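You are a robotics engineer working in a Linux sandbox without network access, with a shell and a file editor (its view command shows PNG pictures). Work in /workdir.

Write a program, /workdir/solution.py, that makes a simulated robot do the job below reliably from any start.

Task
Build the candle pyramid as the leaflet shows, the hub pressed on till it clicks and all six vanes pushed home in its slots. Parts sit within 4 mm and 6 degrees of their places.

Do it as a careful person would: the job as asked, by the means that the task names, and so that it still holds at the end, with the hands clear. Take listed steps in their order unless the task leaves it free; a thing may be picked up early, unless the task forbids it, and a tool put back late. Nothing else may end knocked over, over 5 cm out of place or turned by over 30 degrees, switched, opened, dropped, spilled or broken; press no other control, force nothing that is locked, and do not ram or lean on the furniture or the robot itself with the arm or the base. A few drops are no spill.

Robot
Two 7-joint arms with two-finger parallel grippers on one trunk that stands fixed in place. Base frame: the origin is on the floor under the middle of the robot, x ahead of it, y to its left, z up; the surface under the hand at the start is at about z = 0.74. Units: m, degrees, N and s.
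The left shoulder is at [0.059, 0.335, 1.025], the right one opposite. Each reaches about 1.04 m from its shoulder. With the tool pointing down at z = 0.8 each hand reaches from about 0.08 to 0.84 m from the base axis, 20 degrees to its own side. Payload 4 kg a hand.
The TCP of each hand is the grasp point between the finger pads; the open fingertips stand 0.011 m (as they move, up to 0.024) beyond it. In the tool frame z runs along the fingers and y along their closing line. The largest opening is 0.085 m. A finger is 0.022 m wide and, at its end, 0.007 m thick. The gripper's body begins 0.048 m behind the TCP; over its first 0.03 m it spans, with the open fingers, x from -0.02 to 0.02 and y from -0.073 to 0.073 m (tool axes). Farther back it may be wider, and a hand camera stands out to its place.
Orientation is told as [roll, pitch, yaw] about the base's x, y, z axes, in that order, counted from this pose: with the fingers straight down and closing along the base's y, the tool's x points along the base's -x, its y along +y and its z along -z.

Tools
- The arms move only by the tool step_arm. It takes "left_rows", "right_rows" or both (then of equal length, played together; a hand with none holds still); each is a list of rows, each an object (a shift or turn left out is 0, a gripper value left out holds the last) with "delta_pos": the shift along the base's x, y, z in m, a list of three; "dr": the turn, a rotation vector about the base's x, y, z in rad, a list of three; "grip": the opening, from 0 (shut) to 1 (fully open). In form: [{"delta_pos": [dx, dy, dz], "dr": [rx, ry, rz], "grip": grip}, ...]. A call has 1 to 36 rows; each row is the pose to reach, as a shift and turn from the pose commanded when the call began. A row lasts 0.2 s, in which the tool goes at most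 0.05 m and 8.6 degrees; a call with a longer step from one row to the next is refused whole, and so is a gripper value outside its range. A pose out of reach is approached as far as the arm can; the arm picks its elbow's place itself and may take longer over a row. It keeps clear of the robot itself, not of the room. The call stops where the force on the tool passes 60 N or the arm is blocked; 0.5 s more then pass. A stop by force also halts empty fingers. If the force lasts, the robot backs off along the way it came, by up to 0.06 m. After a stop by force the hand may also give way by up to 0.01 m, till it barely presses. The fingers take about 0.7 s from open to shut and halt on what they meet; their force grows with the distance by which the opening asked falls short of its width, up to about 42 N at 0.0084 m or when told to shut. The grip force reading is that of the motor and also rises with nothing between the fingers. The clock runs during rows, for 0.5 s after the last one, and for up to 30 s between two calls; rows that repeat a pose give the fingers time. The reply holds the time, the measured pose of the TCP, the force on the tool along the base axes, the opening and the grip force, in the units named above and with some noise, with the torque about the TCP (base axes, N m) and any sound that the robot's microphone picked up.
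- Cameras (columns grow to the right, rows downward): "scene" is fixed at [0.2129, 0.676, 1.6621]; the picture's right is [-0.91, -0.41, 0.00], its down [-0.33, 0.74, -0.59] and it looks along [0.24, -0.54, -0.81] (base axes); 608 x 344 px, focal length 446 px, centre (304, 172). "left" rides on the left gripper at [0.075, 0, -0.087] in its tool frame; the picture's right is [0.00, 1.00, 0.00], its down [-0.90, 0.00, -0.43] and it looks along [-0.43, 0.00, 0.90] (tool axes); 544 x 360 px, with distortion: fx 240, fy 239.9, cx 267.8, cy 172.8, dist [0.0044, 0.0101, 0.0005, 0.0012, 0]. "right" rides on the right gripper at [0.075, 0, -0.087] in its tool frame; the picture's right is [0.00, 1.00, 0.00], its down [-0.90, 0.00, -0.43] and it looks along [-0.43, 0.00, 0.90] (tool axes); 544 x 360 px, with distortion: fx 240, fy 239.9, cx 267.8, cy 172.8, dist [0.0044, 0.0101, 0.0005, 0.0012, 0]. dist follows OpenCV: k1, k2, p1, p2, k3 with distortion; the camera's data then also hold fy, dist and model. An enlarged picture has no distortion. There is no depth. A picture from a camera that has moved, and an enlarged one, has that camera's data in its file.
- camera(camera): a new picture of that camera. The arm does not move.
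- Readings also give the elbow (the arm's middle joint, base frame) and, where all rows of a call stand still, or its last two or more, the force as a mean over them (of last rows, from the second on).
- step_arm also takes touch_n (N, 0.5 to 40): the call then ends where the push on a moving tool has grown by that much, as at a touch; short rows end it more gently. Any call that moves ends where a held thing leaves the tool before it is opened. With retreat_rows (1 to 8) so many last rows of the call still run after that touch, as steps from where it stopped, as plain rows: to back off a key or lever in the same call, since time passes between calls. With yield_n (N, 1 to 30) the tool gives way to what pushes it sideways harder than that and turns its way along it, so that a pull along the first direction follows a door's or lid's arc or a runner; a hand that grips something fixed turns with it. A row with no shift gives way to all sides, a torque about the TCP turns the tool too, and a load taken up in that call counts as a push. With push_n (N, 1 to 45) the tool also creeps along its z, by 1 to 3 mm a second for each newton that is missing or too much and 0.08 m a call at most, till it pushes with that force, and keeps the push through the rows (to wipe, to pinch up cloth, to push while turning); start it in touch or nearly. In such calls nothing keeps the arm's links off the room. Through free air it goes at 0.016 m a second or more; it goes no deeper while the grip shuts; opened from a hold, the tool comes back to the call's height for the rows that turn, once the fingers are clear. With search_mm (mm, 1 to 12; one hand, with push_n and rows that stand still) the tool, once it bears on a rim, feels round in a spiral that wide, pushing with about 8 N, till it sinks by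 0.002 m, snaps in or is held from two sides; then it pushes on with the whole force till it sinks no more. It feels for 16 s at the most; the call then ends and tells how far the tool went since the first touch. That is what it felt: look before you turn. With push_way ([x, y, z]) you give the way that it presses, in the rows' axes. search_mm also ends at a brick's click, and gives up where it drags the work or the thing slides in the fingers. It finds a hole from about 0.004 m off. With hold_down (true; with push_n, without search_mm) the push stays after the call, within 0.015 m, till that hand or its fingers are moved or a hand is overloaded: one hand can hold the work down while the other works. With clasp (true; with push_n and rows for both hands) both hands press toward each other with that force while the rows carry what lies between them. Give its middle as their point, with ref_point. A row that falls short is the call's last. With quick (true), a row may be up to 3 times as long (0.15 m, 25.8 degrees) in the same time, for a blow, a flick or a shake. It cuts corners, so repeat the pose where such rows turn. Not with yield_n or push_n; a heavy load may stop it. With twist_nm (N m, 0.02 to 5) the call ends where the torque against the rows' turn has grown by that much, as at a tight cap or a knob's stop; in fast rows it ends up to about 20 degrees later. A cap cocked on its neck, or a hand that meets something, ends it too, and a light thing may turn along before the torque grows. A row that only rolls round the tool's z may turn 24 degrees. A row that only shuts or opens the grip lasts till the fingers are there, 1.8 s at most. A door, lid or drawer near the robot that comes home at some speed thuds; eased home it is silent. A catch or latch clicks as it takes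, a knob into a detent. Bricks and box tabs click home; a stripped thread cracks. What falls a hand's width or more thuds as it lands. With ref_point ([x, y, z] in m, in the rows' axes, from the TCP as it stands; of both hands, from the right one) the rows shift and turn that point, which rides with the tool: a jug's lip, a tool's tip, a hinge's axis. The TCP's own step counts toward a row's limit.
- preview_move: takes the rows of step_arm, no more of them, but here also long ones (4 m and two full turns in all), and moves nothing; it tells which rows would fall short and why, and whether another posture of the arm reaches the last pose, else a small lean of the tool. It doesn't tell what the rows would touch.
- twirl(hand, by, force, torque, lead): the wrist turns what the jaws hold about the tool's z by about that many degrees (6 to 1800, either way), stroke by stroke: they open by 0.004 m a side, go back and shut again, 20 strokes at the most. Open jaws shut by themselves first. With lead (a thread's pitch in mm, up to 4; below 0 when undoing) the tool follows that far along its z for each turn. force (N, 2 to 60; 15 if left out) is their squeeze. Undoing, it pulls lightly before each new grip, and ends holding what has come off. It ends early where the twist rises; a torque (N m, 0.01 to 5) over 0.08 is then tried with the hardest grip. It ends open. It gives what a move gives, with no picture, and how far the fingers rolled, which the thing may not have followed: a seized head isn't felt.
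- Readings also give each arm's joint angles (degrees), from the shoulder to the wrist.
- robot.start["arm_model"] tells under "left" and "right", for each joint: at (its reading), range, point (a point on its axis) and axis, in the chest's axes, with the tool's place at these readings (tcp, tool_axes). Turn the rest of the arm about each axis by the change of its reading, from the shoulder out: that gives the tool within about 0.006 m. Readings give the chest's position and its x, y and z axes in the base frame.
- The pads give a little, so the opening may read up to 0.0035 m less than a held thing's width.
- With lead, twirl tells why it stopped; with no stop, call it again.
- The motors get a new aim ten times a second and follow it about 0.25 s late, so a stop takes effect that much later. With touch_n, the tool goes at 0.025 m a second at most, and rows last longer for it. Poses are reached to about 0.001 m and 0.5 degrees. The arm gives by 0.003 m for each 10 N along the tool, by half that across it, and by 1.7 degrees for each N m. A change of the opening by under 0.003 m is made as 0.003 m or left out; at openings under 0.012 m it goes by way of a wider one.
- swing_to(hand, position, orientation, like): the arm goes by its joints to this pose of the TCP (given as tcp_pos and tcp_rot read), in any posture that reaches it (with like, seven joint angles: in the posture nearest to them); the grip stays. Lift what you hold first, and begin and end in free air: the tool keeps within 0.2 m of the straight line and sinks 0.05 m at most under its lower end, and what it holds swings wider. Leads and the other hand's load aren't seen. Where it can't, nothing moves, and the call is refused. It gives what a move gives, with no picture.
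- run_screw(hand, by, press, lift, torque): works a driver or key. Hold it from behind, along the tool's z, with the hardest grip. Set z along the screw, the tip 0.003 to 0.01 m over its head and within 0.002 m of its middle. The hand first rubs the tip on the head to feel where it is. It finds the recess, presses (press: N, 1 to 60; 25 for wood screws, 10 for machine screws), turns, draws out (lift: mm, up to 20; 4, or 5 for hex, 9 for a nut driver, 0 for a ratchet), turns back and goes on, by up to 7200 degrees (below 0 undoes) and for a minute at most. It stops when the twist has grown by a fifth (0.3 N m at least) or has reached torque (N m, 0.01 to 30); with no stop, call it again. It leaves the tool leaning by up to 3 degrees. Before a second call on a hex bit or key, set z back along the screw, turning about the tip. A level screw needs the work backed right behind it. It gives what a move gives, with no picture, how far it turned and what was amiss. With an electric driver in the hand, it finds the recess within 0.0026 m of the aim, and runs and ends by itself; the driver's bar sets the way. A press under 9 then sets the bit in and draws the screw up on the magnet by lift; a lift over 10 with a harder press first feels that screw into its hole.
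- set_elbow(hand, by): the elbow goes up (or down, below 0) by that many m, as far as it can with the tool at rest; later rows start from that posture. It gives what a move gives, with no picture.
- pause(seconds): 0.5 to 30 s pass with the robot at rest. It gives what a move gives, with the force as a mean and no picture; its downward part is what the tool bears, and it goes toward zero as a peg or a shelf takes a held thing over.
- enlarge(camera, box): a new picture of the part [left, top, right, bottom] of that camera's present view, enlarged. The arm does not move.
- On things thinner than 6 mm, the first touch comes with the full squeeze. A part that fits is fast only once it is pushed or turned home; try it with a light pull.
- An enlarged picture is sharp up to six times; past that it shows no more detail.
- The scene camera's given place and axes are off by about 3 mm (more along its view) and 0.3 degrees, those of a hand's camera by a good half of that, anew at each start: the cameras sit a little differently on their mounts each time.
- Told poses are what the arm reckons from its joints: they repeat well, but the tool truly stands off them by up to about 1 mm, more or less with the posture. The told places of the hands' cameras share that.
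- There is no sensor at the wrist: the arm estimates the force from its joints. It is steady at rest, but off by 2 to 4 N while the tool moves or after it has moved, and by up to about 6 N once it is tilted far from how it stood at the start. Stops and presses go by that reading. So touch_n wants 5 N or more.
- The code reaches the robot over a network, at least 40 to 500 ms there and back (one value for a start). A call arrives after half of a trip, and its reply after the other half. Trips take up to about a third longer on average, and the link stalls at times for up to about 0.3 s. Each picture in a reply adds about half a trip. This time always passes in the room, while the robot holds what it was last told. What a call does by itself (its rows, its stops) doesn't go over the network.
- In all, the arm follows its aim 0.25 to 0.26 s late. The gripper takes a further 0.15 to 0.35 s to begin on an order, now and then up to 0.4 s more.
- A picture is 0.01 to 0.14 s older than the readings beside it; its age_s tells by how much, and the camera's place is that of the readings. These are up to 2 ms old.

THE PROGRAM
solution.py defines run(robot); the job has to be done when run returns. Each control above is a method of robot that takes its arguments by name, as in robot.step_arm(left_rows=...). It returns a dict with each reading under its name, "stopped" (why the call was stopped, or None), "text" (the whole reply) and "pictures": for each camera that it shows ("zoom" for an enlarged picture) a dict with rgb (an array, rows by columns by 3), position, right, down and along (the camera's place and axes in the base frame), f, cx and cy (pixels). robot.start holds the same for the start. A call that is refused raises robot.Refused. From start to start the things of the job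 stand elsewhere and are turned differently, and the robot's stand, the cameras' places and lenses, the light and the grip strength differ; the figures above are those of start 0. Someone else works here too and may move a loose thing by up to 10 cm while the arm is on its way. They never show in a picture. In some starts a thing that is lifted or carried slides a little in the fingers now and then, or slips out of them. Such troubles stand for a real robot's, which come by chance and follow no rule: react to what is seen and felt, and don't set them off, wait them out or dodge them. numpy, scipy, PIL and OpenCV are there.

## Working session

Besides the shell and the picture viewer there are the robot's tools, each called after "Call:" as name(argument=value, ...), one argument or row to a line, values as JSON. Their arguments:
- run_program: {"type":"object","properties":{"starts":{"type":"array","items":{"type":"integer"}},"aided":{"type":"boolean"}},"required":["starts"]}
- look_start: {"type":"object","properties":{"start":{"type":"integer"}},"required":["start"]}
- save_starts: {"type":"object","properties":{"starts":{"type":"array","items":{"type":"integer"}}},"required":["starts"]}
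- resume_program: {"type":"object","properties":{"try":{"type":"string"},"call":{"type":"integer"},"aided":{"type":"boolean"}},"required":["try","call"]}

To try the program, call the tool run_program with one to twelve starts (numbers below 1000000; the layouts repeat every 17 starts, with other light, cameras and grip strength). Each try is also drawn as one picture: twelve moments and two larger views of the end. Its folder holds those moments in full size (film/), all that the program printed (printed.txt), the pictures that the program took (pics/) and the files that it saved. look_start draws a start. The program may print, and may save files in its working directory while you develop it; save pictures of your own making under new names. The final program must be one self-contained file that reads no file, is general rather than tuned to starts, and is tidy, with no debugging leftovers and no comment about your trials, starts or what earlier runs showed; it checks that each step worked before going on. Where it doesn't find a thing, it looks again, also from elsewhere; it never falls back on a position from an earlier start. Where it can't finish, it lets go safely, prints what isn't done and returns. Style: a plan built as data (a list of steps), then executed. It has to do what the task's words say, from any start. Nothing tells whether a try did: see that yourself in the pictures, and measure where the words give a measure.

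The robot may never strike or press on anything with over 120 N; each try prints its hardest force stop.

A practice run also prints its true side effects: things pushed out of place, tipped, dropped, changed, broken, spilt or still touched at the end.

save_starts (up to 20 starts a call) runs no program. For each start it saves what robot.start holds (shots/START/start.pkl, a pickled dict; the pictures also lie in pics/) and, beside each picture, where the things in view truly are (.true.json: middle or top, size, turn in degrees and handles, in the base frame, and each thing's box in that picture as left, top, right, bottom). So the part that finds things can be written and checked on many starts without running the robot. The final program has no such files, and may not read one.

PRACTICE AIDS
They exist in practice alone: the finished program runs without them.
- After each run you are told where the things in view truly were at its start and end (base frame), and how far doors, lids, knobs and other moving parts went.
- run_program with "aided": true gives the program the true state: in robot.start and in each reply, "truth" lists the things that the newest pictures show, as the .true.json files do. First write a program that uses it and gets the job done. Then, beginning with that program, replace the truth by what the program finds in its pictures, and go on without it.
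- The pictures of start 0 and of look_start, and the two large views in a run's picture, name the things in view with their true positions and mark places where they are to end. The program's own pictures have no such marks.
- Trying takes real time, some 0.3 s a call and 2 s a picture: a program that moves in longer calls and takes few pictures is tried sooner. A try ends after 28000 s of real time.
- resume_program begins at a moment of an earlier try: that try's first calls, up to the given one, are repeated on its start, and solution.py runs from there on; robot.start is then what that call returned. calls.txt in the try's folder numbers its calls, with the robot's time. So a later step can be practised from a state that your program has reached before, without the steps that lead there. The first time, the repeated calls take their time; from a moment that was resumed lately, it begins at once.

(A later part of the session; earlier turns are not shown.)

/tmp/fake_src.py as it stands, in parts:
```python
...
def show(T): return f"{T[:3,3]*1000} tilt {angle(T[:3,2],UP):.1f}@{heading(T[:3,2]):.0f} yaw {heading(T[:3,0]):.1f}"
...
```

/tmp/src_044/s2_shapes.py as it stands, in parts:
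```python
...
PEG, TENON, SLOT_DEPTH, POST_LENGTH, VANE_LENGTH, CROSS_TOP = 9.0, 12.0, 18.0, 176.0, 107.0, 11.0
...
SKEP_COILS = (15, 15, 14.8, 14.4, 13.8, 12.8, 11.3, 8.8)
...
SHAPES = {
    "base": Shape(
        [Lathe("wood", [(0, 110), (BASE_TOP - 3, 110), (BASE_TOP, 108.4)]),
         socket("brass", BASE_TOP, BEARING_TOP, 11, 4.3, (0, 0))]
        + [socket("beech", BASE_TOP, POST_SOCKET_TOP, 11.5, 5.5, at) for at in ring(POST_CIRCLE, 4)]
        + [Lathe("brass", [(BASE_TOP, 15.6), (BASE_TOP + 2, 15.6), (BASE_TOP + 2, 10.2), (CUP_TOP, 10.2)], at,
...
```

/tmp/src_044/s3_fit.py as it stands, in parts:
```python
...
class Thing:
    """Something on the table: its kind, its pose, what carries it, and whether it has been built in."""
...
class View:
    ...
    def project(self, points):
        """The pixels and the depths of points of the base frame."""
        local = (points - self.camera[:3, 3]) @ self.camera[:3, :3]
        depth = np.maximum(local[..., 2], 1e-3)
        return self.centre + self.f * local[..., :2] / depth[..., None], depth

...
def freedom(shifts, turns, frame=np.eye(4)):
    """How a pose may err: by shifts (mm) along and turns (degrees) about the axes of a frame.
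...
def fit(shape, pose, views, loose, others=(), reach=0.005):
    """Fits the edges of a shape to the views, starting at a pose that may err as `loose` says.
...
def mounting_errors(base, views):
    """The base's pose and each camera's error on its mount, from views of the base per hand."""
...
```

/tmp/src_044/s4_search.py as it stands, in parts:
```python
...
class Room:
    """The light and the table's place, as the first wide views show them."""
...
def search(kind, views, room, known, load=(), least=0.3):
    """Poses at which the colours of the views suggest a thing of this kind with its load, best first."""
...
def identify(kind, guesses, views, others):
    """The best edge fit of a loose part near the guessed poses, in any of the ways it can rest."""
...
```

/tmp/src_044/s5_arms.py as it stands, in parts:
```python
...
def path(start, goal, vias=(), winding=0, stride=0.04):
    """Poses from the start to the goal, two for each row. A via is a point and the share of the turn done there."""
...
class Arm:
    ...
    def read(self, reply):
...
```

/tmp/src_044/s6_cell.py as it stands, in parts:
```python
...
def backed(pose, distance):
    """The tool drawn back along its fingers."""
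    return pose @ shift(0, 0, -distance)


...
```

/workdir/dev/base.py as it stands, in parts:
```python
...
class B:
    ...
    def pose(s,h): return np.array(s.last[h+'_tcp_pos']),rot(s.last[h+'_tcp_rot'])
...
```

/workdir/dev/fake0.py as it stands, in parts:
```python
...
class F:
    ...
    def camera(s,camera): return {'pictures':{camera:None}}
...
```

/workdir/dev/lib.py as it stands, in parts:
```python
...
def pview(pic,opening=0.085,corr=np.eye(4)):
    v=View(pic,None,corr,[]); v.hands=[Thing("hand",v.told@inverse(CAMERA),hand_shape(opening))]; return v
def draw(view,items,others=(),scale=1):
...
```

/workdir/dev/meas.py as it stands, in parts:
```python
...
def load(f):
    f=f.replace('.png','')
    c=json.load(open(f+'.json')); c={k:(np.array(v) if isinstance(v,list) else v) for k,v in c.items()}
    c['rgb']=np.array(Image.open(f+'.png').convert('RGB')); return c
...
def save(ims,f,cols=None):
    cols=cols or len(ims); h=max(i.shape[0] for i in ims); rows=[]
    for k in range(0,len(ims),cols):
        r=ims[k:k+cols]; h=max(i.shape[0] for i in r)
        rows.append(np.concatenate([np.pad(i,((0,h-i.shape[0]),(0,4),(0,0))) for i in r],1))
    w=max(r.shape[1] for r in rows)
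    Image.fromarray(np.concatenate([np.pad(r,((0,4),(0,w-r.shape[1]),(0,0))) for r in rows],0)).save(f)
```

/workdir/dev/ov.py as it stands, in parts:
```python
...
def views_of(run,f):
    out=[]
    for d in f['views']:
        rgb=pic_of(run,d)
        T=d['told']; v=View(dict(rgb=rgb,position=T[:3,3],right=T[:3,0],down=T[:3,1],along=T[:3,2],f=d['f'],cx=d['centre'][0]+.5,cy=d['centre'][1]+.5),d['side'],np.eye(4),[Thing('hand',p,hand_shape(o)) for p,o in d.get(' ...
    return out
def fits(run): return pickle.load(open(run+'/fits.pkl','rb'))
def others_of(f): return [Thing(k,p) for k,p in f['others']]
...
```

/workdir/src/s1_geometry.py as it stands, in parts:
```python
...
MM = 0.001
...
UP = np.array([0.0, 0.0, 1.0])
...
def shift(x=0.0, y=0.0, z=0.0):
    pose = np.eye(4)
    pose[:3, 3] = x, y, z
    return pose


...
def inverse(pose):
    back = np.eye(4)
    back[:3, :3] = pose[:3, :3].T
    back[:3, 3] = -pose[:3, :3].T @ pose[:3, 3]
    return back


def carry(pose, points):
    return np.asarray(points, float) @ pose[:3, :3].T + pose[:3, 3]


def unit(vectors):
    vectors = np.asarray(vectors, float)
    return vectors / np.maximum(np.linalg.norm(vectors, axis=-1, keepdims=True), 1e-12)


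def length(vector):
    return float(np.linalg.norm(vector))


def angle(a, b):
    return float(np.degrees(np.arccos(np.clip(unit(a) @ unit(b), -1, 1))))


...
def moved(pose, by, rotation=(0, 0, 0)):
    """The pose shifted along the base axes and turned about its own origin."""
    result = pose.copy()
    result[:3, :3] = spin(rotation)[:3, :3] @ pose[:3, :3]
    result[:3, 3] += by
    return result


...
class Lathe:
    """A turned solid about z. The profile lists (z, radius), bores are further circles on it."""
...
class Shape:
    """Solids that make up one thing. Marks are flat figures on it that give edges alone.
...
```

```bash
cd /workdir && cat dev/ov.py dev/lib.py | head -70; sed -n 1,200p src/s1_geometry.py | grep -n -A60 "class Lathe" | head -90
```

```text
"""ov.py RUN [calls or kinds...]: overlays of logged fits -> pics/m.png"""
from lib import *
from PIL import Image
_ix={}
def pic_of(run,d):
    if run not in _ix:
        F=sorted(glob.glob(run+'/pics/*_zoom.json'),key=lambda f:int(os.path.basename(f).split('_')[0])); J=[json.load(open(f)) for f in F]
        _ix[run]=F,np.array([[*(np.array(j['position'])*1e4),j['f'],j['cx'],j['cy']] for j in J])
    F,A=_ix[run]; k=np.abs(A-[*(d['told'][:3,3]*1e4),d['f'],*(d['centre']+.5)]).sum(1).argmin()
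    return np.array(Image.open(F[k][:-4]+'png').convert('RGB'))
def views_of(run,f):
    out=[]
    for d in f['views']:
        rgb=pic_of(run,d)
        T=d['told']; v=View(dict(rgb=rgb,position=T[:3,3],right=T[:3,0],down=T[:3,1],along=T[:3,2],f=d['f'],cx=d['centre'][0]+.5,cy=d['centre'][1]+.5),d['side'],np.eye(4),[Thing('hand',p,hand_shape(o)) for p,o in d.get('hands') or [(d['tool'],d['opening'])]]); v.camera=d['camera']; v.n=d['n']; out.append(v)
    return out
def fits(run): return pickle.load(open(run+'/fits.pkl','rb'))
def others_of(f): return [Thing(k,p) for k,p in f['others']]
if __name__=='__main__':
    run='/workdir/runs/'+sys.argv[1]; ims=[]; cols=3
    for f in fits(run):
        if (str(f['call']) in sys.argv[2:] or f['kind'] in sys.argv[2:]) and len(f['views'])<=4:
            for v in views_of(run,f):
                im=draw(v,[(SHAPES[f['kind']],f['pose'])],others_of(f)); cv2.putText(im,f"{v.n} {f['kind']} {f['q']:.2f}",(4,16),0,0.55,(255,255,255),2); ims.append(im)
    save(ims[:16],'/workdir/pics/m.png',3 if len(ims)<10 else 4)
def zooms(run):
    """the enlarged pictures of a run, in the order taken, with the log's call numbers"""
    import re
    F=sorted(glob.glob(run+'/pics/*_zoom.png'),key=lambda f:int(os.path.basename(f).split('_')[0]))
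    calls=[int(l.split()[0].rstrip(':.')) for l in open(run+'/calls.txt') if 'enlarge' in l]
    return dict(zip(calls,F))
import glob,pickle,json,sys,time,os
sys.path.insert(0,'/workdir/dev')
_src=''.join(open(f).read() for f in sorted(glob.glob('/workdir/src/s*.py')))
open('/tmp/core_src.py','w').write(_src)
exec(compile(_src,'/tmp/core_src.py','exec'))
def note(*a): pass
from meas import load,save,ortho
np.set_printoptions(precision=4,suppress=True,linewidth=170)
CAMERA = shift(0.075, 0, -0.087) @ turn('y', -25.5) @ turn('z', 90)
def pview(pic,opening=0.085,corr=np.eye(4)):
    v=View(pic,None,corr,[]); v.hands=[Thing("hand",v.told@inverse(CAMERA),hand_shape(opening))]; return v
def draw(view,items,others=(),scale=1):
    im=cv2.resize(view.rgb,None,fx=scale,fy=scale,interpolation=cv2.INTER_CUBIC)
    for it in items:
        shape,pose=it[:2]
        s=Scan(view,shape,pose,[o for o in others if o.pose is not pose],0.0012)
        if not len(s.step): continue
        m,w,wd=edge_equations([s],np.zeros((len(s.step),1)),np.zeros(1),0.00017)
        for p,ok in zip(s.pixels,(w>0.08)&(abs(m)<2*wd)):
            cv2.circle(im,tuple(np.rint(((p+0.5)*scale-0.5)*16).astype(int)),16,(0,255,255) if ok else (255,0,255),-1,cv2.LINE_AA,4)
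    return im
def show(T): return f"{T[:3,3]*1000} z={T[:3,2]} yaw={heading(T[:3,0]):.2f}"
def truth(s):
    th={}
    for c in ['scene','left','right']:
        for t in json.load(open(f'/workdir/shots/{s}/pics/000_{c}.true.json'))['things']: th[(t['name'],tuple(t['centre']))]=t
    return list(th.values())
def dataset(s):
    f=f'/tmp/ds{s}.pkl'
    d=pickle.load(open(f'/workdir/runs/008_start{s}/data.pkl','rb')); tr=truth(s%17)
    b=[t for t in tr if t['name']=='pyramid base'][0]
    V={h:[pview(x[3]) for x in d if x[1]==h and x[0]=='cal'] for h in('left','right')}
    if not os.path.exists(f): pickle.dump(mounting_errors(upright(b['centre'][0],b['centre'][1],TABLE,b['yaw']),V),open(f,'wb'))
    T,E=pickle.load(open(f,'rb'))
    S=[]
    for x in d:
        if x[0]=='survey': v=pview(x[3],corr=E[x[1]]); v.side=x[1]; S.append(v)
    return T,E,S,tr
def vortho(v,T,ur,vr,res,grid=0.01,lab=2):
113:class Lathe:
114-    """A turned solid about z. The profile lists (z, radius), bores are further circles on it."""
115-
116-    def __init__(self, colour, profile, at=(0, 0), bores=(), smooth=()):
117-        self.colour = colour
118-        self.z, self.r = np.array(profile, float).T * MM
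119-        self.at = np.array([*at, 0.0]) * MM
120-        self.middle = self.at + [0, 0, (self.z[0] + self.z[-1]) / 2]
121-        self.reach = float(np.hypot(self.r, self.z - self.middle[2]).max())
122-        self.outline = np.array([(self.z[0], 0), *zip(self.z, self.r), (self.z[-1], 0)])
123-        self.run = np.diff(self.outline, axis=0)
124-        self.normal = unit(self.run[:, ::-1] * [-1, 1])
125-        bend = np.sum(self.normal[1:] * self.normal[:-1], axis=1)
126-        self.sharp = (bend < 0.85) & ~np.isin(np.round(self.z / MM, 3), smooth)
127-        self.bores = np.array(bores, float).reshape(-1, 2) * MM
128-        self.corners = self.at + [(x, y, z) for z, r in zip(self.z, self.r) for x, y in ring(r, 16)]
129-
130-    def edges(self, eye, spacing):
131-        """Points and tangents of the rims and of the outline as seen from the eye."""
132-        ex, ey, ez = eye - self.at
133-        away, toward = max(np.hypot(ex, ey), 1e-6), np.arctan2(ey, ex)
134-        points, tangents = [], []
135-        for i, (z, r) in enumerate([*zip(self.z, self.r), *self.bores]):
136-            phi = toward + np.linspace(0, 2 * np.pi, max(12, int(2 * np.pi * r / spacing)), endpoint=False)
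137-            if i < len(self.z):
138-                facing = [nz * (ez - z) + nr * (away * np.cos(phi - toward) - r) > 0
139-                          for nz, nr in self.normal[i:i + 2]]
140-                phi = phi[facing[0] | facing[1] if self.sharp[i] else facing[0] ^ facing[1]]
141-            points.append(np.c_[r * np.cos(phi), r * np.sin(phi), np.full(len(phi), z)])
142-            tangents.append(np.c_[-np.sin(phi), np.cos(phi), np.zeros(len(phi))])
143-        for (z, r), (dz, dr), (nz, nr) in zip(self.outline, self.run, self.normal):
144-            cosine = (r - nz / nr * (ez - z)) / away if nr > 1e-6 else 2.0
145-            if abs(cosine) < 1:
146-                count = max(1, int(np.hypot(dz, dr) / spacing))
147-                share = (np.arange(count)[:, None] + 0.5) / count
148-                for phi in toward + np.arccos(cosine) * np.array([-1, 1]):
149-                    out = np.array([np.cos(phi), np.sin(phi), 0])
150-                    points.append(out * r + UP * z + share * (out * dr + UP * dz))
151-                    tangents.append(np.tile(unit(out * dr + UP * dz), (count, 1)))
152-        return np.concatenate(points) + self.at, np.concatenate(tangents)
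153-
154-    def hides(self, points, eye, skin):
155-        """Which of the points the solid hides from the eye."""
156-        start, ray = points - self.at, eye - points
157-        rise = np.where(np.abs(ray[:, 2:]) < 1e-9, 1e-9, ray[:, 2:])
158-        levels = np.clip(self.z, self.z[0] + 2e-4, self.z[-1] - 2e-4)
159-        nearest = -np.sum(start[:, :2] * ray[:, :2], axis=1) / np.maximum(np.sum(ray[:, :2] ** 2, axis=1), 1e-12)
160-        share = np.c_[(levels - 1e-4 - start[:, 2:]) / rise, (levels + 1e-4 - start[:, 2:]) / rise, nearest.clip(0.0021)]
161-        x, y, z = (start[:, k:k + 1] + share * ray[:, k:k + 1] for k in range(3))
162-        inside = np.hypot(x, y) < np.interp(z, self.z, self.r, left=-1, right=-1) + skin
163-        return np.any(inside & (share > 0.002) & (share < 1), axis=1)
164-
165-    def distance(self, points):
166-        local = points - self.at
167-        z, r = local[:, 2], np.hypot(local[:, 0], local[:, 1])
168-        offset = np.c_[z, r][:, None] - self.outline[:-1]
169-        share = np.clip(np.sum(offset * self.run, axis=2) / np.sum(self.run ** 2, axis=1), 0, 1)
170-        gap = np.sqrt(np.sum((offset - share[..., None] * self.run) ** 2, axis=2).min(axis=1))
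171-        return np.where(r < np.interp(z, self.z, self.r, left=-1, right=-1), -gap, gap)
172-
173-    def surface(self, spacing):
```

```bash
cd /workdir && for f in runs/04[03]_start*/log.txt runs/034_start*/log.txt runs/030_start*/log.txt; do echo -n "$(basename $(dirname $f)): "; grep -h "identify skep" $f | sed 's/.*identify skep q \([0-9.]*\) n \([0-9]*\).*tilt \([0-9]*\).*/\1(\3)/' | tr '\n' ' '; echo -n " | "; grep -h "identify tree" $f | sed 's/.*identify tree q \([0-9.]*\) n \([0-9]*\).*tilt \([0-9]*\).*/\1(\3)/' | tr '\n' ' '; echo -n " | ";  grep -h "identify hub" $f | sed 's/.*identify hub q \([0-9.]*\) n \([0-9]*\).*tilt \([0-9]*\).*/\1(\3)/' | tr '\n' ' '; echo -n " | ";  grep -h "identify turntable" $f | sed 's/.*identify turntable q \([0-9.]*\) n \([0-9]*\).*tilt \([0-9]*\).*/\1(\3)/' | tr '\n' ' '; echo; done
```

```text
040_start68: 0.54(0)  | 0.71(0)  | 0.81(0)  | 0.77(0) 
040_start69: 0.37(0) 0.38(0)  | 0.62(0) 0.14(2) 0.61(77)  | 0.85(0)  | 0.64(0) 
040_start70: 0.53(0)  | 0.70(0)  | 0.82(0)  | 0.68(20) 
040_start71: 0.55(0)  | 0.64(77)  | 0.87(0)  | 0.75(0) 
040_start72: 0.62(0)  | 0.73(0)  | 0.76(0)  | 0.62(19) 
040_start73: 0.54(0)  | 0.67(0)  | 0.87(0)  | 0.71(0) 
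040_start74: 0.58(99)  | 0.73(0)  | 0.90(0)  | 0.71(0) 
040_start75: 0.53(0)  | 0.72(0)  | 0.84(0)  | 0.57(37) 
043_start76: 0.80(97) 0.56(97)  | 0.73(77)  | 0.74(0)  | 0.78(0) 
043_start77: 0.83(97)  | 0.75(0)  | 0.72(0)  | 0.77(0) 
043_start78: 0.67(98)  | 0.66(77)  | 0.70(0) 0.61(0)  | 0.67(37) 
043_start79: 0.66(98) 0.53(98)  | 0.55(77) 0.65(77)  | 0.85(0)  | 0.64(0) 
043_start80: 0.56(0)  | 0.66(0)  | 0.87(0)  | 0.81(0) 
043_start81: 0.64(0)  | 0.65(0)  | 0.76(0)  | 0.77(0) 
043_start82: 0.43(0) 0.45(0)  | 0.69(0)  | 0.70(0)  | 0.77(0) 
043_start83: 0.41(0) 0.55(0)  | 0.75(0)  | 0.72(0)  | 0.75(0) 
034_start52: 0.49(0) 0.40(0)  | 0.53(0)  | 0.83(0)  | 0.56(0) 
034_start53: 0.46(0) 0.44(0)  | 0.61(0)  | 0.80(0)  | 0.58(20) 
034_start54: 0.58(0)  | 0.64(77)  | 0.78(0)  | 0.78(0) 
034_start55: 0.63(0)  | 0.72(0)  | 0.83(0)  | 0.61(19) 
034_start56: 0.60(0)  | 0.78(0)  | 0.75(0)  | 0.73(0) 
034_start57: 0.55(99)  | 0.71(0)  | 0.91(0)  | 0.69(0) 
034_start58: 0.57(0)  | 0.79(0)  | 0.83(0)  | 0.67(37) 
034_start59: 0.69(97) 0.67(98)  | 0.61(77)  | 0.67(0)  | 0.64(0) 
030_start41: 0.60(0)  | 0.79(0)  | 0.73(0)  | 0.71(37) 
030_start42: 0.63(96) 0.53(99)  | 0.58(77)  | 0.84(0) 0.61(0)  | 0.74(0) 
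030_start43: 0.79(97)  | 0.59(0)  | 0.77(0)  | 0.67(0) 
030_start44: 0.68(98)  | 0.73(77)  | 0.79(0)  | 0.71(38) 0.79(20) 0.70(0) 
030_start45: 0.79(97) 0.49(97) 0.47(97) 0.71(97)  | 0.74(77)  | 0.84(0)  | 0.76(0) 
030_start46: 0.64(0) 0.68(99) 0.63(99) 0.58(99) 0.66(99) 0.64(99) 0.57(99)  | 0.71(0)  | 0.85(0)  | 0.82(0) 
030_start47: 0.61(0)  | 0.72(0)  | 0.88(0)  | 0.76(0) 
030_start48: 0.53(0) 0.70(98) 0.69(98) 0.66(98) 0.74(98) 0.48(98) 0.41(98)  | 0.63(0)  | 0.77(0)  | 0.72(0) 
```

```bash
cd /workdir && sed -n 173,289p src/s1_geometry.py; sed -n 1,48p src/s2_shapes.py
```

```text
    def surface(self, spacing):
        """Evenly spread points of the surface with their normals."""
        areas = np.hypot(*self.run.T) * (self.outline[1:, 1] + self.outline[:-1, 1]) * np.pi
        count = max(8, int(areas.sum() / spacing ** 2))
        place = np.interp((np.arange(count) + 0.5) / count, np.r_[0, np.cumsum(areas)] / areas.sum(),
                          np.arange(len(self.outline)))
        piece, phi = place.astype(int), np.arange(count) * np.pi * (3 - np.sqrt(5))
        first, last = self.outline[piece, 1], self.outline[piece + 1, 1]
        r = np.sqrt(first ** 2 + (place - piece) * (last ** 2 - first ** 2))
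        z = self.outline[piece, 0] + (place - piece) * self.run[piece, 0]
        out = np.c_[np.cos(phi), np.sin(phi), np.zeros(count)]
        return (self.at + out * r[:, None] + UP * z[:, None],
                out * self.normal[piece, 1:] + UP * self.normal[piece, :1])


class Prism:
    """A convex polygon, listed anticlockwise, drawn out between two heights in a frame of its own."""

    def __init__(self, colour, polygon, heights, frame=np.eye(4)):
        self.colour = colour
        polygon, (low, high) = np.array(polygon, float) * MM, np.array(heights, float) * MM
        n = len(polygon)
        self.corners = carry(frame, np.r_[np.c_[polygon, np.full(n, low)], np.c_[polygon, np.full(n, high)]])
        side = np.roll(polygon, -1, axis=0) - polygon
        self.normal = np.r_[unit(np.c_[side[:, 1], -side[:, 0], np.zeros(n)]), [-UP, UP]] @ frame[:3, :3].T
        self.level = np.sum(self.normal * self.corners[[*range(n), 0, n]], axis=1)
        self.faces = [[i, (i + 1) % n, (i + 1) % n + n, i + n] for i in range(n)]
        self.faces += [list(range(n)), list(range(n, 2 * n))]
        self.lines = [line for i in range(n) for line in (
            (i, (i + 1) % n, i, n), (i + n, (i + 1) % n + n, i, n + 1), (i, i + n, i, (i - 1) % n))]
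        self.middle = (self.corners.min(axis=0) + self.corners.max(axis=0)) / 2
        self.reach = float(np.linalg.norm(self.corners - self.middle, axis=1).max())

    def edges(self, eye, spacing):
        facing = self.normal @ eye > self.level
        points, tangents = [np.zeros((0, 3))], [np.zeros((0, 3))]
        for a, b, one, other in self.lines:
            sharp = self.normal[one] @ self.normal[other] < 0.5
            if facing[one] != facing[other] or (sharp and facing[one]):
                run = self.corners[b] - self.corners[a]
                count = max(1, int(length(run) / spacing))
                points.append(self.corners[a] + (np.arange(count)[:, None] + 0.5) / count * run)
                tangents.append(np.tile(unit(run), (count, 1)))
        return np.concatenate(points), np.concatenate(tangents)

    def hides(self, points, eye, skin):
        room, rate = self.level + skin - points @ self.normal.T, (eye - points) @ self.normal.T
        share = room / np.where(np.abs(rate) < 1e-12, 1e-12, rate)
        enter = np.where(rate < 0, share, 0.002).max(axis=1)
        return np.maximum(enter, 0.002) < np.minimum(np.where(rate >= 0, share, 1).min(axis=1), 1)

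    def distance(self, points):
        return (points @ self.normal.T - self.level).max(axis=1)

    def surface(self, spacing):
        points, normals = [], []
        for face, normal in zip(self.faces, self.normal):
            for k in range(1, len(face) - 1):
                a, b, c = self.corners[[face[0], face[k], face[k + 1]]]
                count = int(round(length(np.cross(b - a, c - a)) / 2 / spacing ** 2))
                out = np.sqrt((np.arange(count)[:, None] + 0.5) / max(count, 1))
                across = (np.arange(count)[:, None] * 0.618 + 0.5) % 1
                points.append(a + out * (b - a + across * (c - b)))
                normals.append(np.tile(normal, (count, 1)))
        return np.concatenate(points), np.concatenate(normals)


def block(colour, x, y, z, frame=np.eye(4)):
    return Prism(colour, [(x[0], y[0]), (x[1], y[0]), (x[1], y[1]), (x[0], y[1])], z, frame)


class Shape:
    """Solids that make up one thing. Marks are flat figures on it that give edges alone.

    The first `plain` solids hide what lies behind them, but their own edges are left out.
    """

    def __init__(self, solids, marks=(), plain=0):
        self.solids, self.marks, self.plain = solids, marks, plain
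        self.corners = np.concatenate([solid.corners for solid in solids])
        self.middle = (self.corners.min(axis=0) + self.corners.max(axis=0)) / 2
        self.reach = float(np.linalg.norm(self.corners - self.middle, axis=1).max())
        self.samples = {}

    def edges(self, eye, spacing):
        """The points and tangents of the edges that the thing itself leaves in view."""
        found = [(*solid.edges(eye, spacing), solid) for solid in (*self.solids[self.plain:], *self.marks)]
        points, tangents = (np.concatenate([part[k] for part in found]) for k in range(2))
        inward = np.concatenate([np.sign(part[2].middle[2] - part[0][:, 2]) for part in found])
        owner = np.concatenate([np.full(len(part[0]), i) for i, part in enumerate(found, self.plain)])
        seen = ~self.hides(points, eye, -2e-4)
        for i, solid in enumerate(self.solids if len(self.solids) > 1 else ()):
            check = seen & (owner != i) & (owner < len(self.solids))
            seen[check] = solid.distance(points[check] + 4e-4 * inward[check, None] * UP) > -1e-4
        return points[seen], tangents[seen]

    def hides(self, points, eye, skin):
        hidden, sight = np.zeros(len(points), bool), unit(points - eye)
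        for solid in self.solids:
            offset = solid.middle - eye
            near = ~hidden & (offset @ offset - (sight @ offset) ** 2 < (solid.reach + abs(skin)) ** 2)
            if near.any():
                hidden[near] = solid.hides(points[near], eye, skin)
        return hidden

    def distance(self, points):
        return np.min([solid.distance(points) for solid in self.solids], axis=0)

    def surface(self, spacing):
        """Points, normals and colours of the outer surface."""
        if spacing not in self.samples:
            found = [(*solid.surface(spacing), solid.colour) for solid in self.solids]
            points, normals = (np.concatenate([part[k] for part in found]) for k in range(2))
            colours = np.concatenate([np.full(len(part[0]), part[2], dtype=object) for part in found])
            outer = self.distance(points + 2e-4 * normals) > 0
            self.samples[spacing] = points[outer], normals[outer], colours[outer]
        return self.samples[spacing]


# ---------------------------------------------------------------- the parts of the kit

def mirrored(half):
    return [(x, -y) for x, y in half] + half[::-1]


def socket(colour, low, high, radius, mouth, at):
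    return Lathe(colour, [(low, radius), (high, radius)], at, bores=[(high, mouth)])


def slot_frame(index):
    """A slot of the hub: x points out of it and y along its slanted width."""
    return turn("z", 60 * index) @ shift(HUB_RADIUS * MM, 0, SLOT_HEIGHT * MM) @ turn("x", SLOT_SLANT)


def vane_solids():
    """A vane from the tip of its tang on along x."""
    return [Prism("veneer", mirrored(half), (-1.75, 1.75)) for half in (
        [(21.3, 11), (96.3, 23.9), (104, 17.9), (VANE_LENGTH, 8)], [(0, 2.9), (3.2, 5.1), (22.3, 5.1)])]


BASE_TOP, BEARING_TOP, POST_SOCKET_TOP, CUP_TOP = 16.0, 36.0, 30.0, 34.0
POST_CIRCLE, CUP_CIRCLE, FIGURE_CIRCLE = 68.0, 89.0, 30.0
DISC_LOW, DISC_TOP, FIGURE_SOCKET_TOP, SHAFT_TOP = 18.0, 24.0, 34.0, 208.5
HUB_RADIUS, HUB_TOP, KNOB_TOP, SLOT_HEIGHT, SLOT_SLANT = 31.0, 22.2, 48.5, 12.3, 45.0
PEG, TENON, SLOT_DEPTH, POST_LENGTH, VANE_LENGTH, CROSS_TOP = 9.0, 12.0, 18.0, 176.0, 107.0, 11.0
SHAFT_PLAY, ON_EDGE = 3.5, -9.8
POST_ROW, VANE_RACKS = (-96, -32, 32, 96), list(itertools.product((-31, -156), (-97, -144, -191)))
SKEP_COILS = (15, 15, 14.8, 14.4, 13.8, 12.8, 11.3, 8.8)
POST_END = [(0, 2.2), (3, 4), (TENON, 4), (TENON, 8.5), (26, 8.5), (29, 6.2), (36, 8.5), (40, 8.5), (47, 7)]

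SHAPES = {
    "base": Shape(
        [Lathe("wood", [(0, 110), (BASE_TOP - 3, 110), (BASE_TOP, 108.4)]),
         socket("brass", BASE_TOP, BEARING_TOP, 11, 4.3, (0, 0))]
        + [socket("beech", BASE_TOP, POST_SOCKET_TOP, 11.5, 5.5, at) for at in ring(POST_CIRCLE, 4)]
        + [Lathe("brass", [(BASE_TOP, 15.6), (BASE_TOP + 2, 15.6), (BASE_TOP + 2, 10.2), (CUP_TOP, 10.2)], at,
                 bores=[(CUP_TOP, 8.3)]) for at in ring(CUP_CIRCLE, 4, 45)]),
    "turntable": Shape(
        [Lathe("fir", [(DISC_LOW, 49.7), (DISC_TOP, 49.7)]),
         Lathe("steel", [(0, 1.6), (2, 2.95), (SHAFT_TOP - 2, 2.95), (SHAFT_TOP, 1.6)])]
        + [socket("fir", DISC_TOP, FIGURE_SOCKET_TOP, 11, 4.25, at) for at in ring(FIGURE_CIRCLE, 2)]),
    "tree": Shape(
        [Lathe("leaf", [(33, 7), (40, 14), (49, 16), (59, 13), (65, 4)], smooth=(40, 49, 59, 65)),
         Lathe("bark", [(PEG, 7), (33, 7)]),
         Lathe("peg", [(0, 2), (1.5, 3), (PEG, 3)])]),
```

```bash
cd /workdir/dev && cat > sk93.py <<'E'
from ov import *
def view93(n,side='left'):
    f=f'/workdir/runs/044_start93/pics/{n}_zoom'; j=json.load(open(f+'.json')); j['rgb']=np.array(Image.open(f+'.png').convert('RGB'))
    v=pview(j); v.side=side; v.n=n; return v
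S=[view93(n) for n in('009','012','014','017')]+[view93(n,'right') for n in ('022','025','027','030')]
room=Room(S); room.overhang=.06
if __name__=='__main__':
    ims=[]
    for g in ('134 138','167 169','167 169 172 175','201 203','201 203 207 210','265 268','265 268 270 272'):
        V=[view93(n) for n in g.split()]
        gs=search('skep',V,room,[]); m=identify('skep',gs,V,[])
        print(g,len(gs),'q %.2f n %d'%(m.quality,m.count),show(m.pose))
        if len(V)==4: ims+=[draw(v,[(SHAPES['skep'],m.pose)])[60:300,150:400] for v in V]
    save(ims,'/workdir/pics/m.png',4)
E
python3 sk93.py
```

```text
134 138 16 q 0.40 n 701 [672.1227 276.1653 754.3696] z=[ 0.9914 -0.0194 -0.1296] yaw=88.61
167 169 16 q 0.32 n 786 [383.5591 589.1202 754.072 ] z=[-0.9769 -0.1556 -0.1467] yaw=0.37
167 169 172 175 16 q 0.22 n 1473 [383.4017 589.6085 753.7118] z=[-0.9771 -0.148  -0.1527] yaw=-80.28
201 203 16 q 0.21 n 685 [836.7552 381.967  756.4128] z=[-0.8322  0.5447 -0.1036] yaw=62.39
201 203 207 210 16 q 0.22 n 1310 [836.873 382.24  756.848] z=[-0.8332  0.5406 -0.1165] yaw=-40.15
265 268 16 q 0.26 n 655 [836.7692 383.8303 752.9617] z=[-0.8381  0.5325 -0.1185] yaw=60.43
265 268 270 272 16 q 0.21 n 1368 [835.617  382.1962 755.324 ] z=[-0.8417  0.5269 -0.1181] yaw=-41.03
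```

View /workdir/pics/m.png

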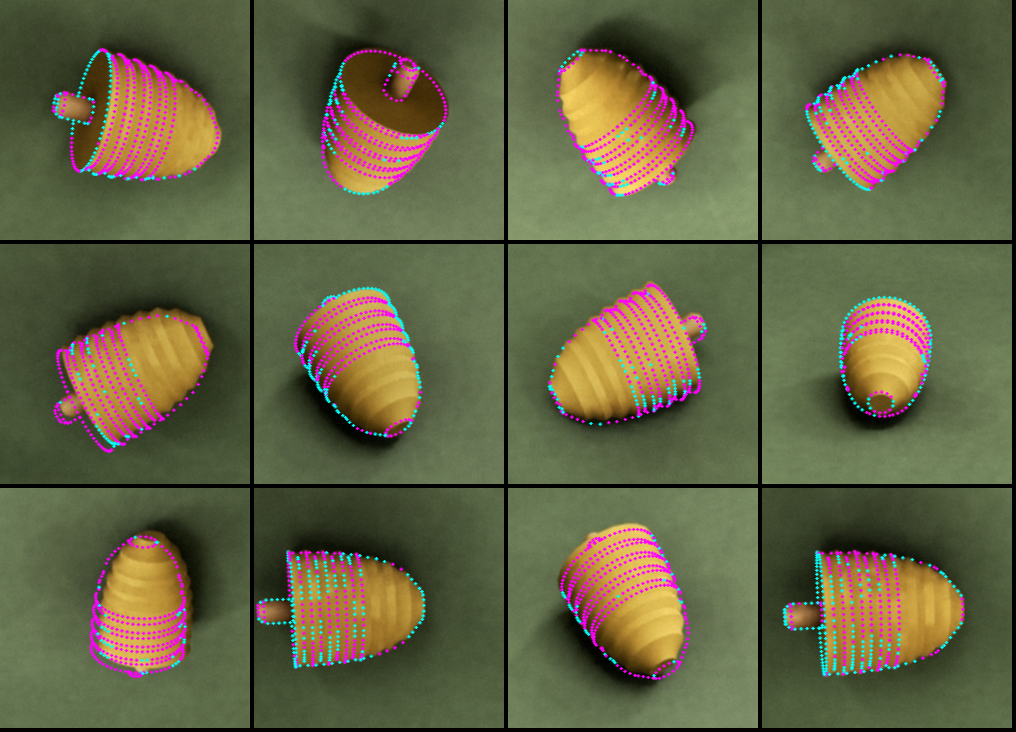

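```bash
cd /workdir/dev && cat > sk2.py <<'E'
from sk93 import *
import lib
prof=[(PEG + 4.375 * (k + half), radius * share) for k, radius in enumerate(SKEP_COILS) for half, share in ((0, 1), (0.5, 0.92))][:-2] + [(39.6, 8.8), (44, 4)]
peg=Lathe("peg", [(0, 2), (1.5, 3), (PEG, 3)])
zs=[round(z,3) for z,_ in prof]
M={'now':Shape([Lathe('straw',prof),peg]),'smooth':Shape([Lathe('straw',prof,smooth=zs[1:-1]),peg]),'two':Shape([Lathe('straw',prof,smooth=[z for k,z in enumerate(zs) if k not in(0,3,6,len(zs)-1)]),peg])}
def cal93():
    looks={'left':[view93(n) for n in('034','036','039','041')],'right':[view93(n,'right') for n in('045','048','050','053')]}
    t=Thing('base',np.eye(4)); g=search('base',S,room,[])
    b=max((fit(t.shape,p,S,freedom([4,4,.5],[.1,.1,2],p),[],.012) for p in g[:6]),key=lambda m:m.quality).pose
    return mounting_errors(b,looks)
if __name__=='__main__':
    B,E=cal93(); print(show(B))
    for g in ('134 138','167 169','167 169 172 175','201 203','201 203 207 210','265 268','265 268 270 272'):
        V=[view93(n) for n in g.split()]
        for v in V: v.camera=v.told@E['left']
        gs=search('skep',V,room,[]); o=[]
        for k,s in M.items():
            SHAPES['skep']=s; m=identify('skep',gs,V,[]); o.append('%s q %.2f n %4d %s tilt %.0f'%(k,m.quality,m.count,(m.pose[:3,3]*1000).round(1),angle(m.pose[:3,2],UP)))
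        print(g,'|',' | '.join(o))
E
python3 sk2.py; cat > sk3.py <<'E'
from sk2 import *
rows=collections.defaultdict(list)
for run in sorted(glob.glob('/workdir/runs/04[03]_start*')+glob.glob('/workdir/runs/034_start*')):
    for f in fits(run):
        if f['kind']!='skep' or len(f['views'])>4 or f['q']<0.3: continue
        V=views_of(run,f); O=[o for o in others_of(f)]
        held=any(length(h.pose[:3,3]-f['pose'][:3,3])<0.04 and h.opening<0.033 for h,_ in [(type('o',(),dict(pose=p,opening=o)),0) for p,o in f['views'][0]['hands']])
        rng=np.random.default_rng(f['call']); start=f['start'] if held else moved(f['pose'],rng.normal(0,.001,3),rng.normal(0,.02,3))
        pads=min((backed(p,-.012) for p,o in f['views'][0]['hands']),key=lambda p:length(p[:3,3]-f['pose'][:3,3]))
        loose=freedom([2.5,.5,2.5],[1.5,4,2],pads) if held else freedom([2.5,2.5,1],[2,2,2],shift(*carry(start,M['now'].middle)))
        r=[]
        for k,s in M.items():
            m=fit(s,start,V,loose,O,0.007); r+=[m.quality,length((m.pose-f['pose'])[:3,3])*1000,angle(m.pose[:3,2],f['pose'][:3,2]),m.count]
        # decoy: 25 mm off
        for k,s in M.items():
            r.append(fit(s,moved(start,unit(np.cross(V[0].camera[:3,2],start[:3,2]+.1))*.02),V,loose,O,0.007).quality)
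        rows['held' if held else f['tag'][:8]].append(r)
np.set_printoptions(precision=2)
for k,r in rows.items():
    r=np.array(r); print(k,len(r)); print(' min',r.min(0)); print(' med',np.median(r,0)); print(' max',r.max(0))
E
python3 sk3.py
```

```text
[495.7915   1.0745 740.8293] z=[ 0.001  -0.0006  1.    ] yaw=-178.37
134 138 | now q 0.53 n  701 [672.6 275.3 756.3] tilt 97 | smooth q 0.52 n  332 [672.3 275.4 756.6] tilt 97 | two q 0.49 n  428 [672.4 275.4 756.6] tilt 97
167 169 | now q 0.38 n  792 [383.5 589.9 756.4] tilt 98 | smooth q 0.52 n  418 [383.8 589.8 756.9] tilt 99 | two q 0.44 n  508 [383.8 589.8 756.9] tilt 99
167 169 172 175 | now q 0.32 n 1490 [383.6 589.9 756.5] tilt 99 | smooth q 0.49 n  700 [383.7 589.9 756.5] tilt 99 | two q 0.40 n  898 [383.6 589.9 756.5] tilt 99
201 203 | now q 0.25 n  672 [836.8 383.4 755.9] tilt 97 | smooth q 0.53 n  265 [836.7 383.4 756.2] tilt 97 | two q 0.40 n  367 [836.7 383.4 756.1] tilt 97
201 203 207 210 | now q 0.23 n 1289 [837.  383.1 755.5] tilt 97 | smooth q 0.48 n  555 [837.  383.2 755.5] tilt 97 | two q 0.37 n  747 [837.  383.2 755.5] tilt 97
265 268 | now q 0.28 n  653 [836.9 383.5 755.1] tilt 96 | smooth q 0.49 n  273 [836.9 383.6 755.1] tilt 95 | two q 0.41 n  369 [836.9 383.5 755.1] tilt 95
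265 268 270 272 | now q 0.27 n 1363 [836.8 383.3 755.7] tilt 97 | smooth q 0.48 n  560 [836.9 383.3 755.6] tilt 97 | two q 0.37 n  760 [836.8 383.3 755.7] tilt 97
identify 32
 min [  0.37   0.03   0.01 583.     0.32   0.03   0.03 248.     0.34   0.02   0.02 348.     0.02   0.01   0.02]
 med [  0.56   0.28   0.16 644.     0.56   0.32   0.19 478.5    0.55   0.29   0.15 512.5    0.04   0.04   0.04]
 max [   0.83    2.43    1.19 1216.      0.75    0.8     1.06  920.      0.76    1.05    1.17 1004.      0.1     0.09    0.09]
fit 71
 min [  0.32   0.02   0.02 101.     0.35   0.02   0.02  84.     0.35   0.02   0.03  89.     0.02   0.01   0.03]
 med [  0.81   0.32   0.22 590.     0.75   0.31   0.35 282.     0.78   0.28   0.26 356.     0.09   0.11   0.1 ]
 max [  0.93   1.75   2.87 618.     0.86   2.08   3.27 298.     0.89   1.84   3.12 376.     0.25   0.25   0.24]
held 54
 min [  0.24   0.     0.   238.     0.23   0.04   0.05  68.     0.22   0.02   0.01 113.     0.08   0.05   0.07]
 med [  0.65   0.02   0.01 460.5    0.59   0.21   0.37 167.     0.61   0.12   0.17 226.     0.14   0.15   0.14]
 max [  0.88   9.78  33.87 621.     0.86   9.81  34.49 361.     0.86  10.4   35.47 433.     0.26   0.38   0.3 ]
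```

```bash
cd /workdir/dev && cat > sk4.py <<'E'
from sk2 import *
R=[]
for run in sorted(glob.glob('/workdir/runs/04[03]_start*')+glob.glob('/workdir/runs/034_start*')):
    for f in fits(run):
        if f['kind']!='skep' or len(f['views'])>4: continue
        V=views_of(run,f); O=others_of(f)
        m=fit(M['smooth'],f['pose'],V,freedom([1]*3,[1]*3,f['pose']),O,0.003)
        R.append((m.quality,f['q'],os.path.basename(run),f['call'],f['tag'],m.pose,V,O))
R.sort(key=lambda r:r[0]); ims=[]
for q,q0,run,c,tag,p,V,O in R[:14]:
    print('%.2f %.2f'%(q,q0),run,c,tag,len(V))
    v=V[-1]; im=draw(v,[(M['smooth'],p)],O); u,w=v.project(carry(p,M['now'].middle))[0].astype(int); u=np.clip(u,130,414); w=np.clip(w,130,230); im=im[w-130:w+130,u-130:u+130].copy(); cv2.putText(im,'%s %d %.2f'%(run[-2:],c,q),(4,16),0,.55,(255,255,255),2); ims.append(im)
save(ims[:12],'/workdir/pics/m.png',4)
E
python3 sk4.py
```

```text
0.28 0.31 034_start59 161 find_in_hand[34] 2
0.31 0.30 034_start59 149 find_in_hand[34] 2
0.33 0.28 034_start52 868 fit 4
0.33 0.38 040_start69 190 identify 4
0.33 0.34 034_start59 143 find_in_hand[34] 1
0.34 0.27 034_start59 1036 fit 4
0.35 0.29 034_start59 1036 fit 4
0.36 0.40 034_start52 104 identify 4
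0.37 0.30 034_start53 968 fit 4
0.38 0.47 040_start72 123 find_in_hand[82] 1
0.39 0.37 040_start69 185 identify 2
0.40 0.32 043_start78 990 fit 4
0.40 0.44 034_start53 114 identify 4
0.41 0.35 043_start82 934 fit 4
```

View /workdir/pics/m.png

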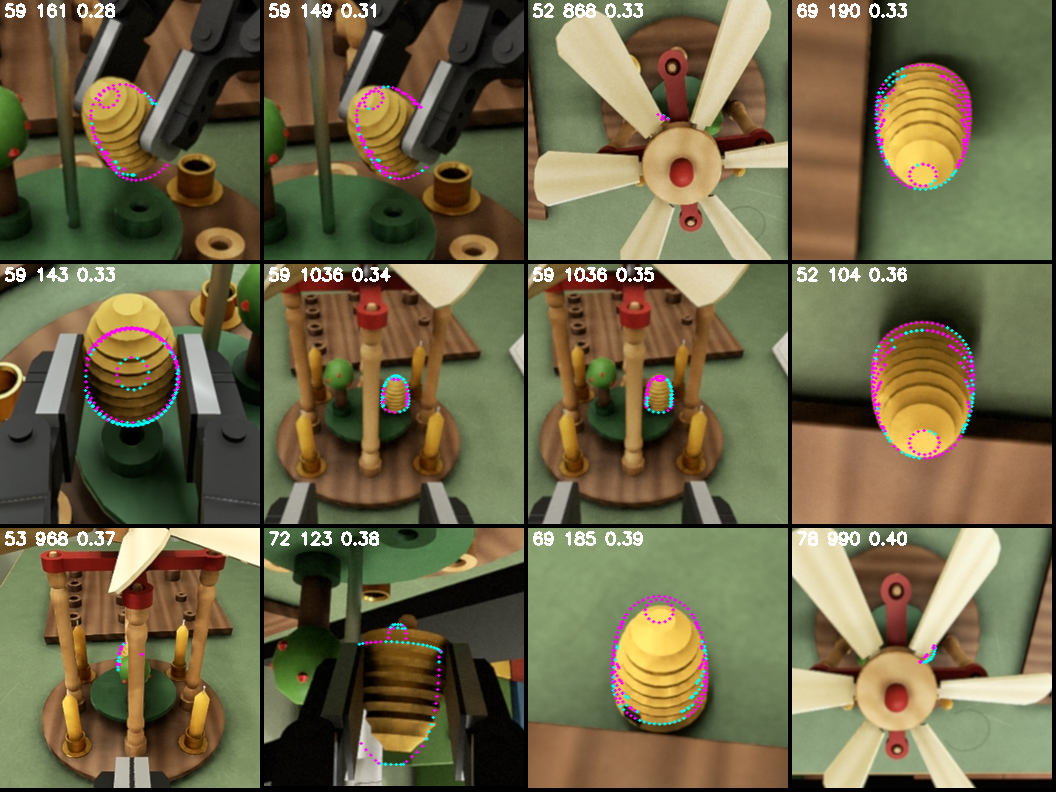

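```bash
cd /workdir/dev && cat > sk5.py <<'E'
from sk2 import *
D=[]
for run in sorted(glob.glob('/workdir/runs/04[03]_start*')+glob.glob('/workdir/runs/034_start*')):
    F=[f for f in fits(run) if f['kind']=='skep' and f['q']>.33]
    for f in F:
        if f['tag']=='identify' or (f['tag']=='fit' and len(f['views'])==1 and f['q']>.6): D.append((f['pose'],views_of(run,f),others_of(f),f['tag']))
pickle.dump([(p,[(v.rgb,v.camera,v.f,v.centre) for v in V],t) for p,V,O,t in D],open('/tmp/skD.pkl','wb'))
print(len(D))
# ortho side views of the sharpest lying ones
ims=[]
for p,V,O,t in D:
    for v in V:
        eye=carry(inverse(p),v.camera[:3,3])-M['now'].middle
        if abs(unit(eye)[2])<0.08 and v.f/length(eye)>5000:
            e=unit(eye*[1,1,0]); s=np.cross(UP,e); r,z=np.meshgrid(np.arange(-18,18,.1),np.arange(48,-2,-.1))
            P=(r[...,None]*s+z[...,None]*UP)*MM; px=v.project(carry(p,P.reshape(-1,3)))[0].reshape(*r.shape,2).astype(np.float32)
            im=cv2.remap(v.rgb,px,None,cv2.INTER_CUBIC)
            for sg in(-1,):
                cv2.polylines(im,[np.array([[(sg*rr+18)*10,(48-zz)*10] for zz,rr in prof]).astype(np.int32)],False,(255,0,255),1)
            ims.append(im)
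print(len(ims)); save(ims[:3],'/workdir/pics/m.png',3)
E
python3 sk5.py
```

```text
103
0Traceback (most recent call last):
  File "/workdir/dev/sk5.py", line 21, in <module>
    print(len(ims)); save(ims[:3],'/workdir/pics/m.png',3)
                     ~~~~^^^^^^^^^^^^^^^^^^^^^^^^^^^^^^^^^
  File "/workdir/dev/meas.py", line 33, in save
    cols=cols or len(ims); h=max(i.shape[0] for i in ims); rows=[]
                             ~~~^^^^^^^^^^^^^^^^^^^^^^^^^
ValueError: max() iterable argument is empty
```

View /workdir/pics/m.png

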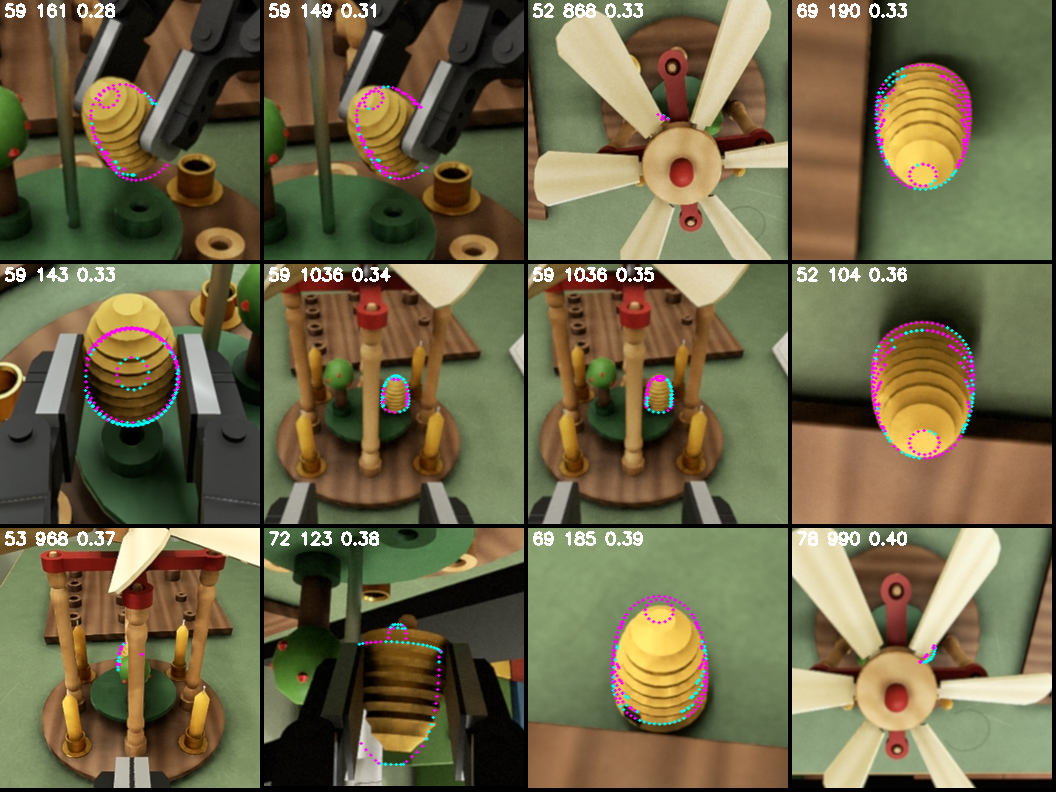

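```bash
cd /workdir/dev && sed -i 's/abs(unit(eye)\[2\])<0.08 and v.f\/length(eye)>5000/abs(unit(eye)[2])<0.17 and v.f\/length(eye)>3500/; s/ims.append(im)/ims.append((-v.f\/length(eye)+8000*abs(unit(eye)[2]),len(ims),im))/; s/save(ims\[:3\]/save([x[2] for x in sorted(ims)[:3]]/' sk5.py && python3 sk5.py
```

```text
103
7
```

View /workdir/pics/m.png

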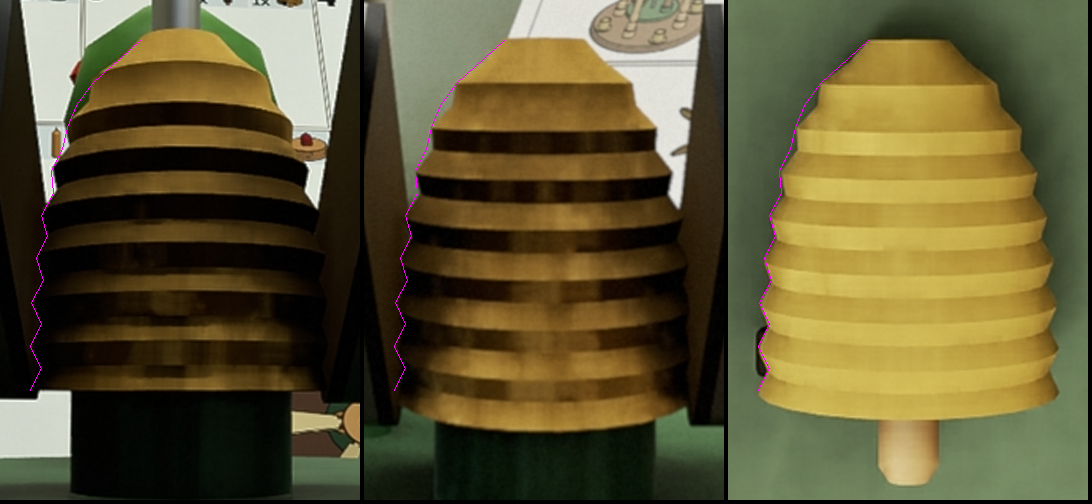

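```bash
cd /workdir/dev && python3 - <<'E'
s=open('sk2.py').read()
s=s.replace("def cal93","""p2=[(PEG+2.1875*k,np.interp(k/2,range(8),SKEP_COILS)*(1-0.08*(k%2))) for k in range(15)]+[(44,4.2)]; z2=[round(z,3) for z,_ in p2]
M={'now':M['now'],'all':Shape([Lathe('straw',p2),peg]),'smooth':Shape([Lathe('straw',p2,smooth=z2[1:-1]),peg]),'two':Shape([Lathe('straw',p2,smooth=[z for k,z in enumerate(z2) if k not in(0,4,10,15)]),peg])}
def cal93""")
open('sk2.py','w').write(s)
E
python3 sk2.py | sed 's/\[[^]]*\] tilt//g'; python3 sk3.py
```

```text
[495.7915   1.0745 740.8293] z=[ 0.001  -0.0006  1.    ] yaw=-178.37
134 138 | now q 0.53 n  701  97 | all q 0.51 n  876  97 | smooth q 0.49 n  376  97 | two q 0.44 n  455  97
167 169 | now q 0.38 n  790  99 | all q 0.33 n  973  98 | smooth q 0.48 n  484  99 | two q 0.43 n  564  99
167 169 172 175 | now q 0.32 n 1490  99 | all q 0.28 n 1912  99 | smooth q 0.45 n  795  99 | two q 0.38 n  978  99
201 203 | now q 0.24 n  672  97 | all q 0.22 n  902  97 | smooth q 0.50 n  291  97 | two q 0.37 n  392  97
201 203 207 210 | now q 0.23 n 1296  97 | all q 0.22 n 1735  98 | smooth q 0.41 n  618  97 | two q 0.33 n  803  97
265 268 | now q 0.28 n  653  96 | all q 0.27 n  867  96 | smooth q 0.50 n  287  95 | two q 0.41 n  383  95
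265 268 270 272 | now q 0.27 n 1363  97 | all q 0.24 n 1834  96 | smooth q 0.45 n  607  97 | two q 0.36 n  813  97
identify 32
 min [  0.37   0.03   0.01 583.     0.3    0.06   0.08 759.     0.32   0.04   0.04 273.     0.32   0.03   0.04 367.     0.02   0.02   0.01   0.02]
 med [  0.56   0.28   0.16 644.     0.56   0.29   0.23 851.5    0.52   0.31   0.25 562.     0.55   0.35   0.2  594.     0.04   0.05   0.05   0.04]
 max [   0.83    2.43    1.19 1216.      0.84    1.68    1.1  1648.      0.77    1.62    1.37 1080.      0.76    2.42    1.19 1160.      0.1     0.1     0.09    0.08]
fit 71
 min [  0.32   0.02   0.02 101.     0.3    0.04   0.03 121.     0.31   0.03   0.06  94.     0.3    0.01   0.01  98.     0.02   0.02   0.02   0.03]
 med [  0.81   0.32   0.22 590.     0.84   0.4    0.19 799.     0.75   0.3    0.68 316.     0.78   0.3    0.23 393.     0.09   0.08   0.11   0.1 ]
 max [  0.93   1.75   2.87 618.     0.95   1.92   2.58 834.     0.87   1.97   2.7  332.     0.92   2.12   2.85 407.     0.25   0.36   0.3    0.26]
held 54
 min [  0.24   0.     0.   238.     0.21   0.01   0.04 334.     0.19   0.05   0.05  74.     0.2    0.04   0.03 111.     0.08   0.08   0.05   0.07]
 med [  0.65   0.02   0.01 460.5    0.69   0.16   0.18 631.5    0.59   0.23   0.46 192.5    0.66   0.21   0.17 234.5    0.14   0.14   0.16   0.14]
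 max [  0.88   9.78  33.87 621.     0.86   9.66  34.35 835.     0.84  10.71  36.56 427.     0.86  10.57  36.27 476.     0.26   0.25   0.37   0.35]
```

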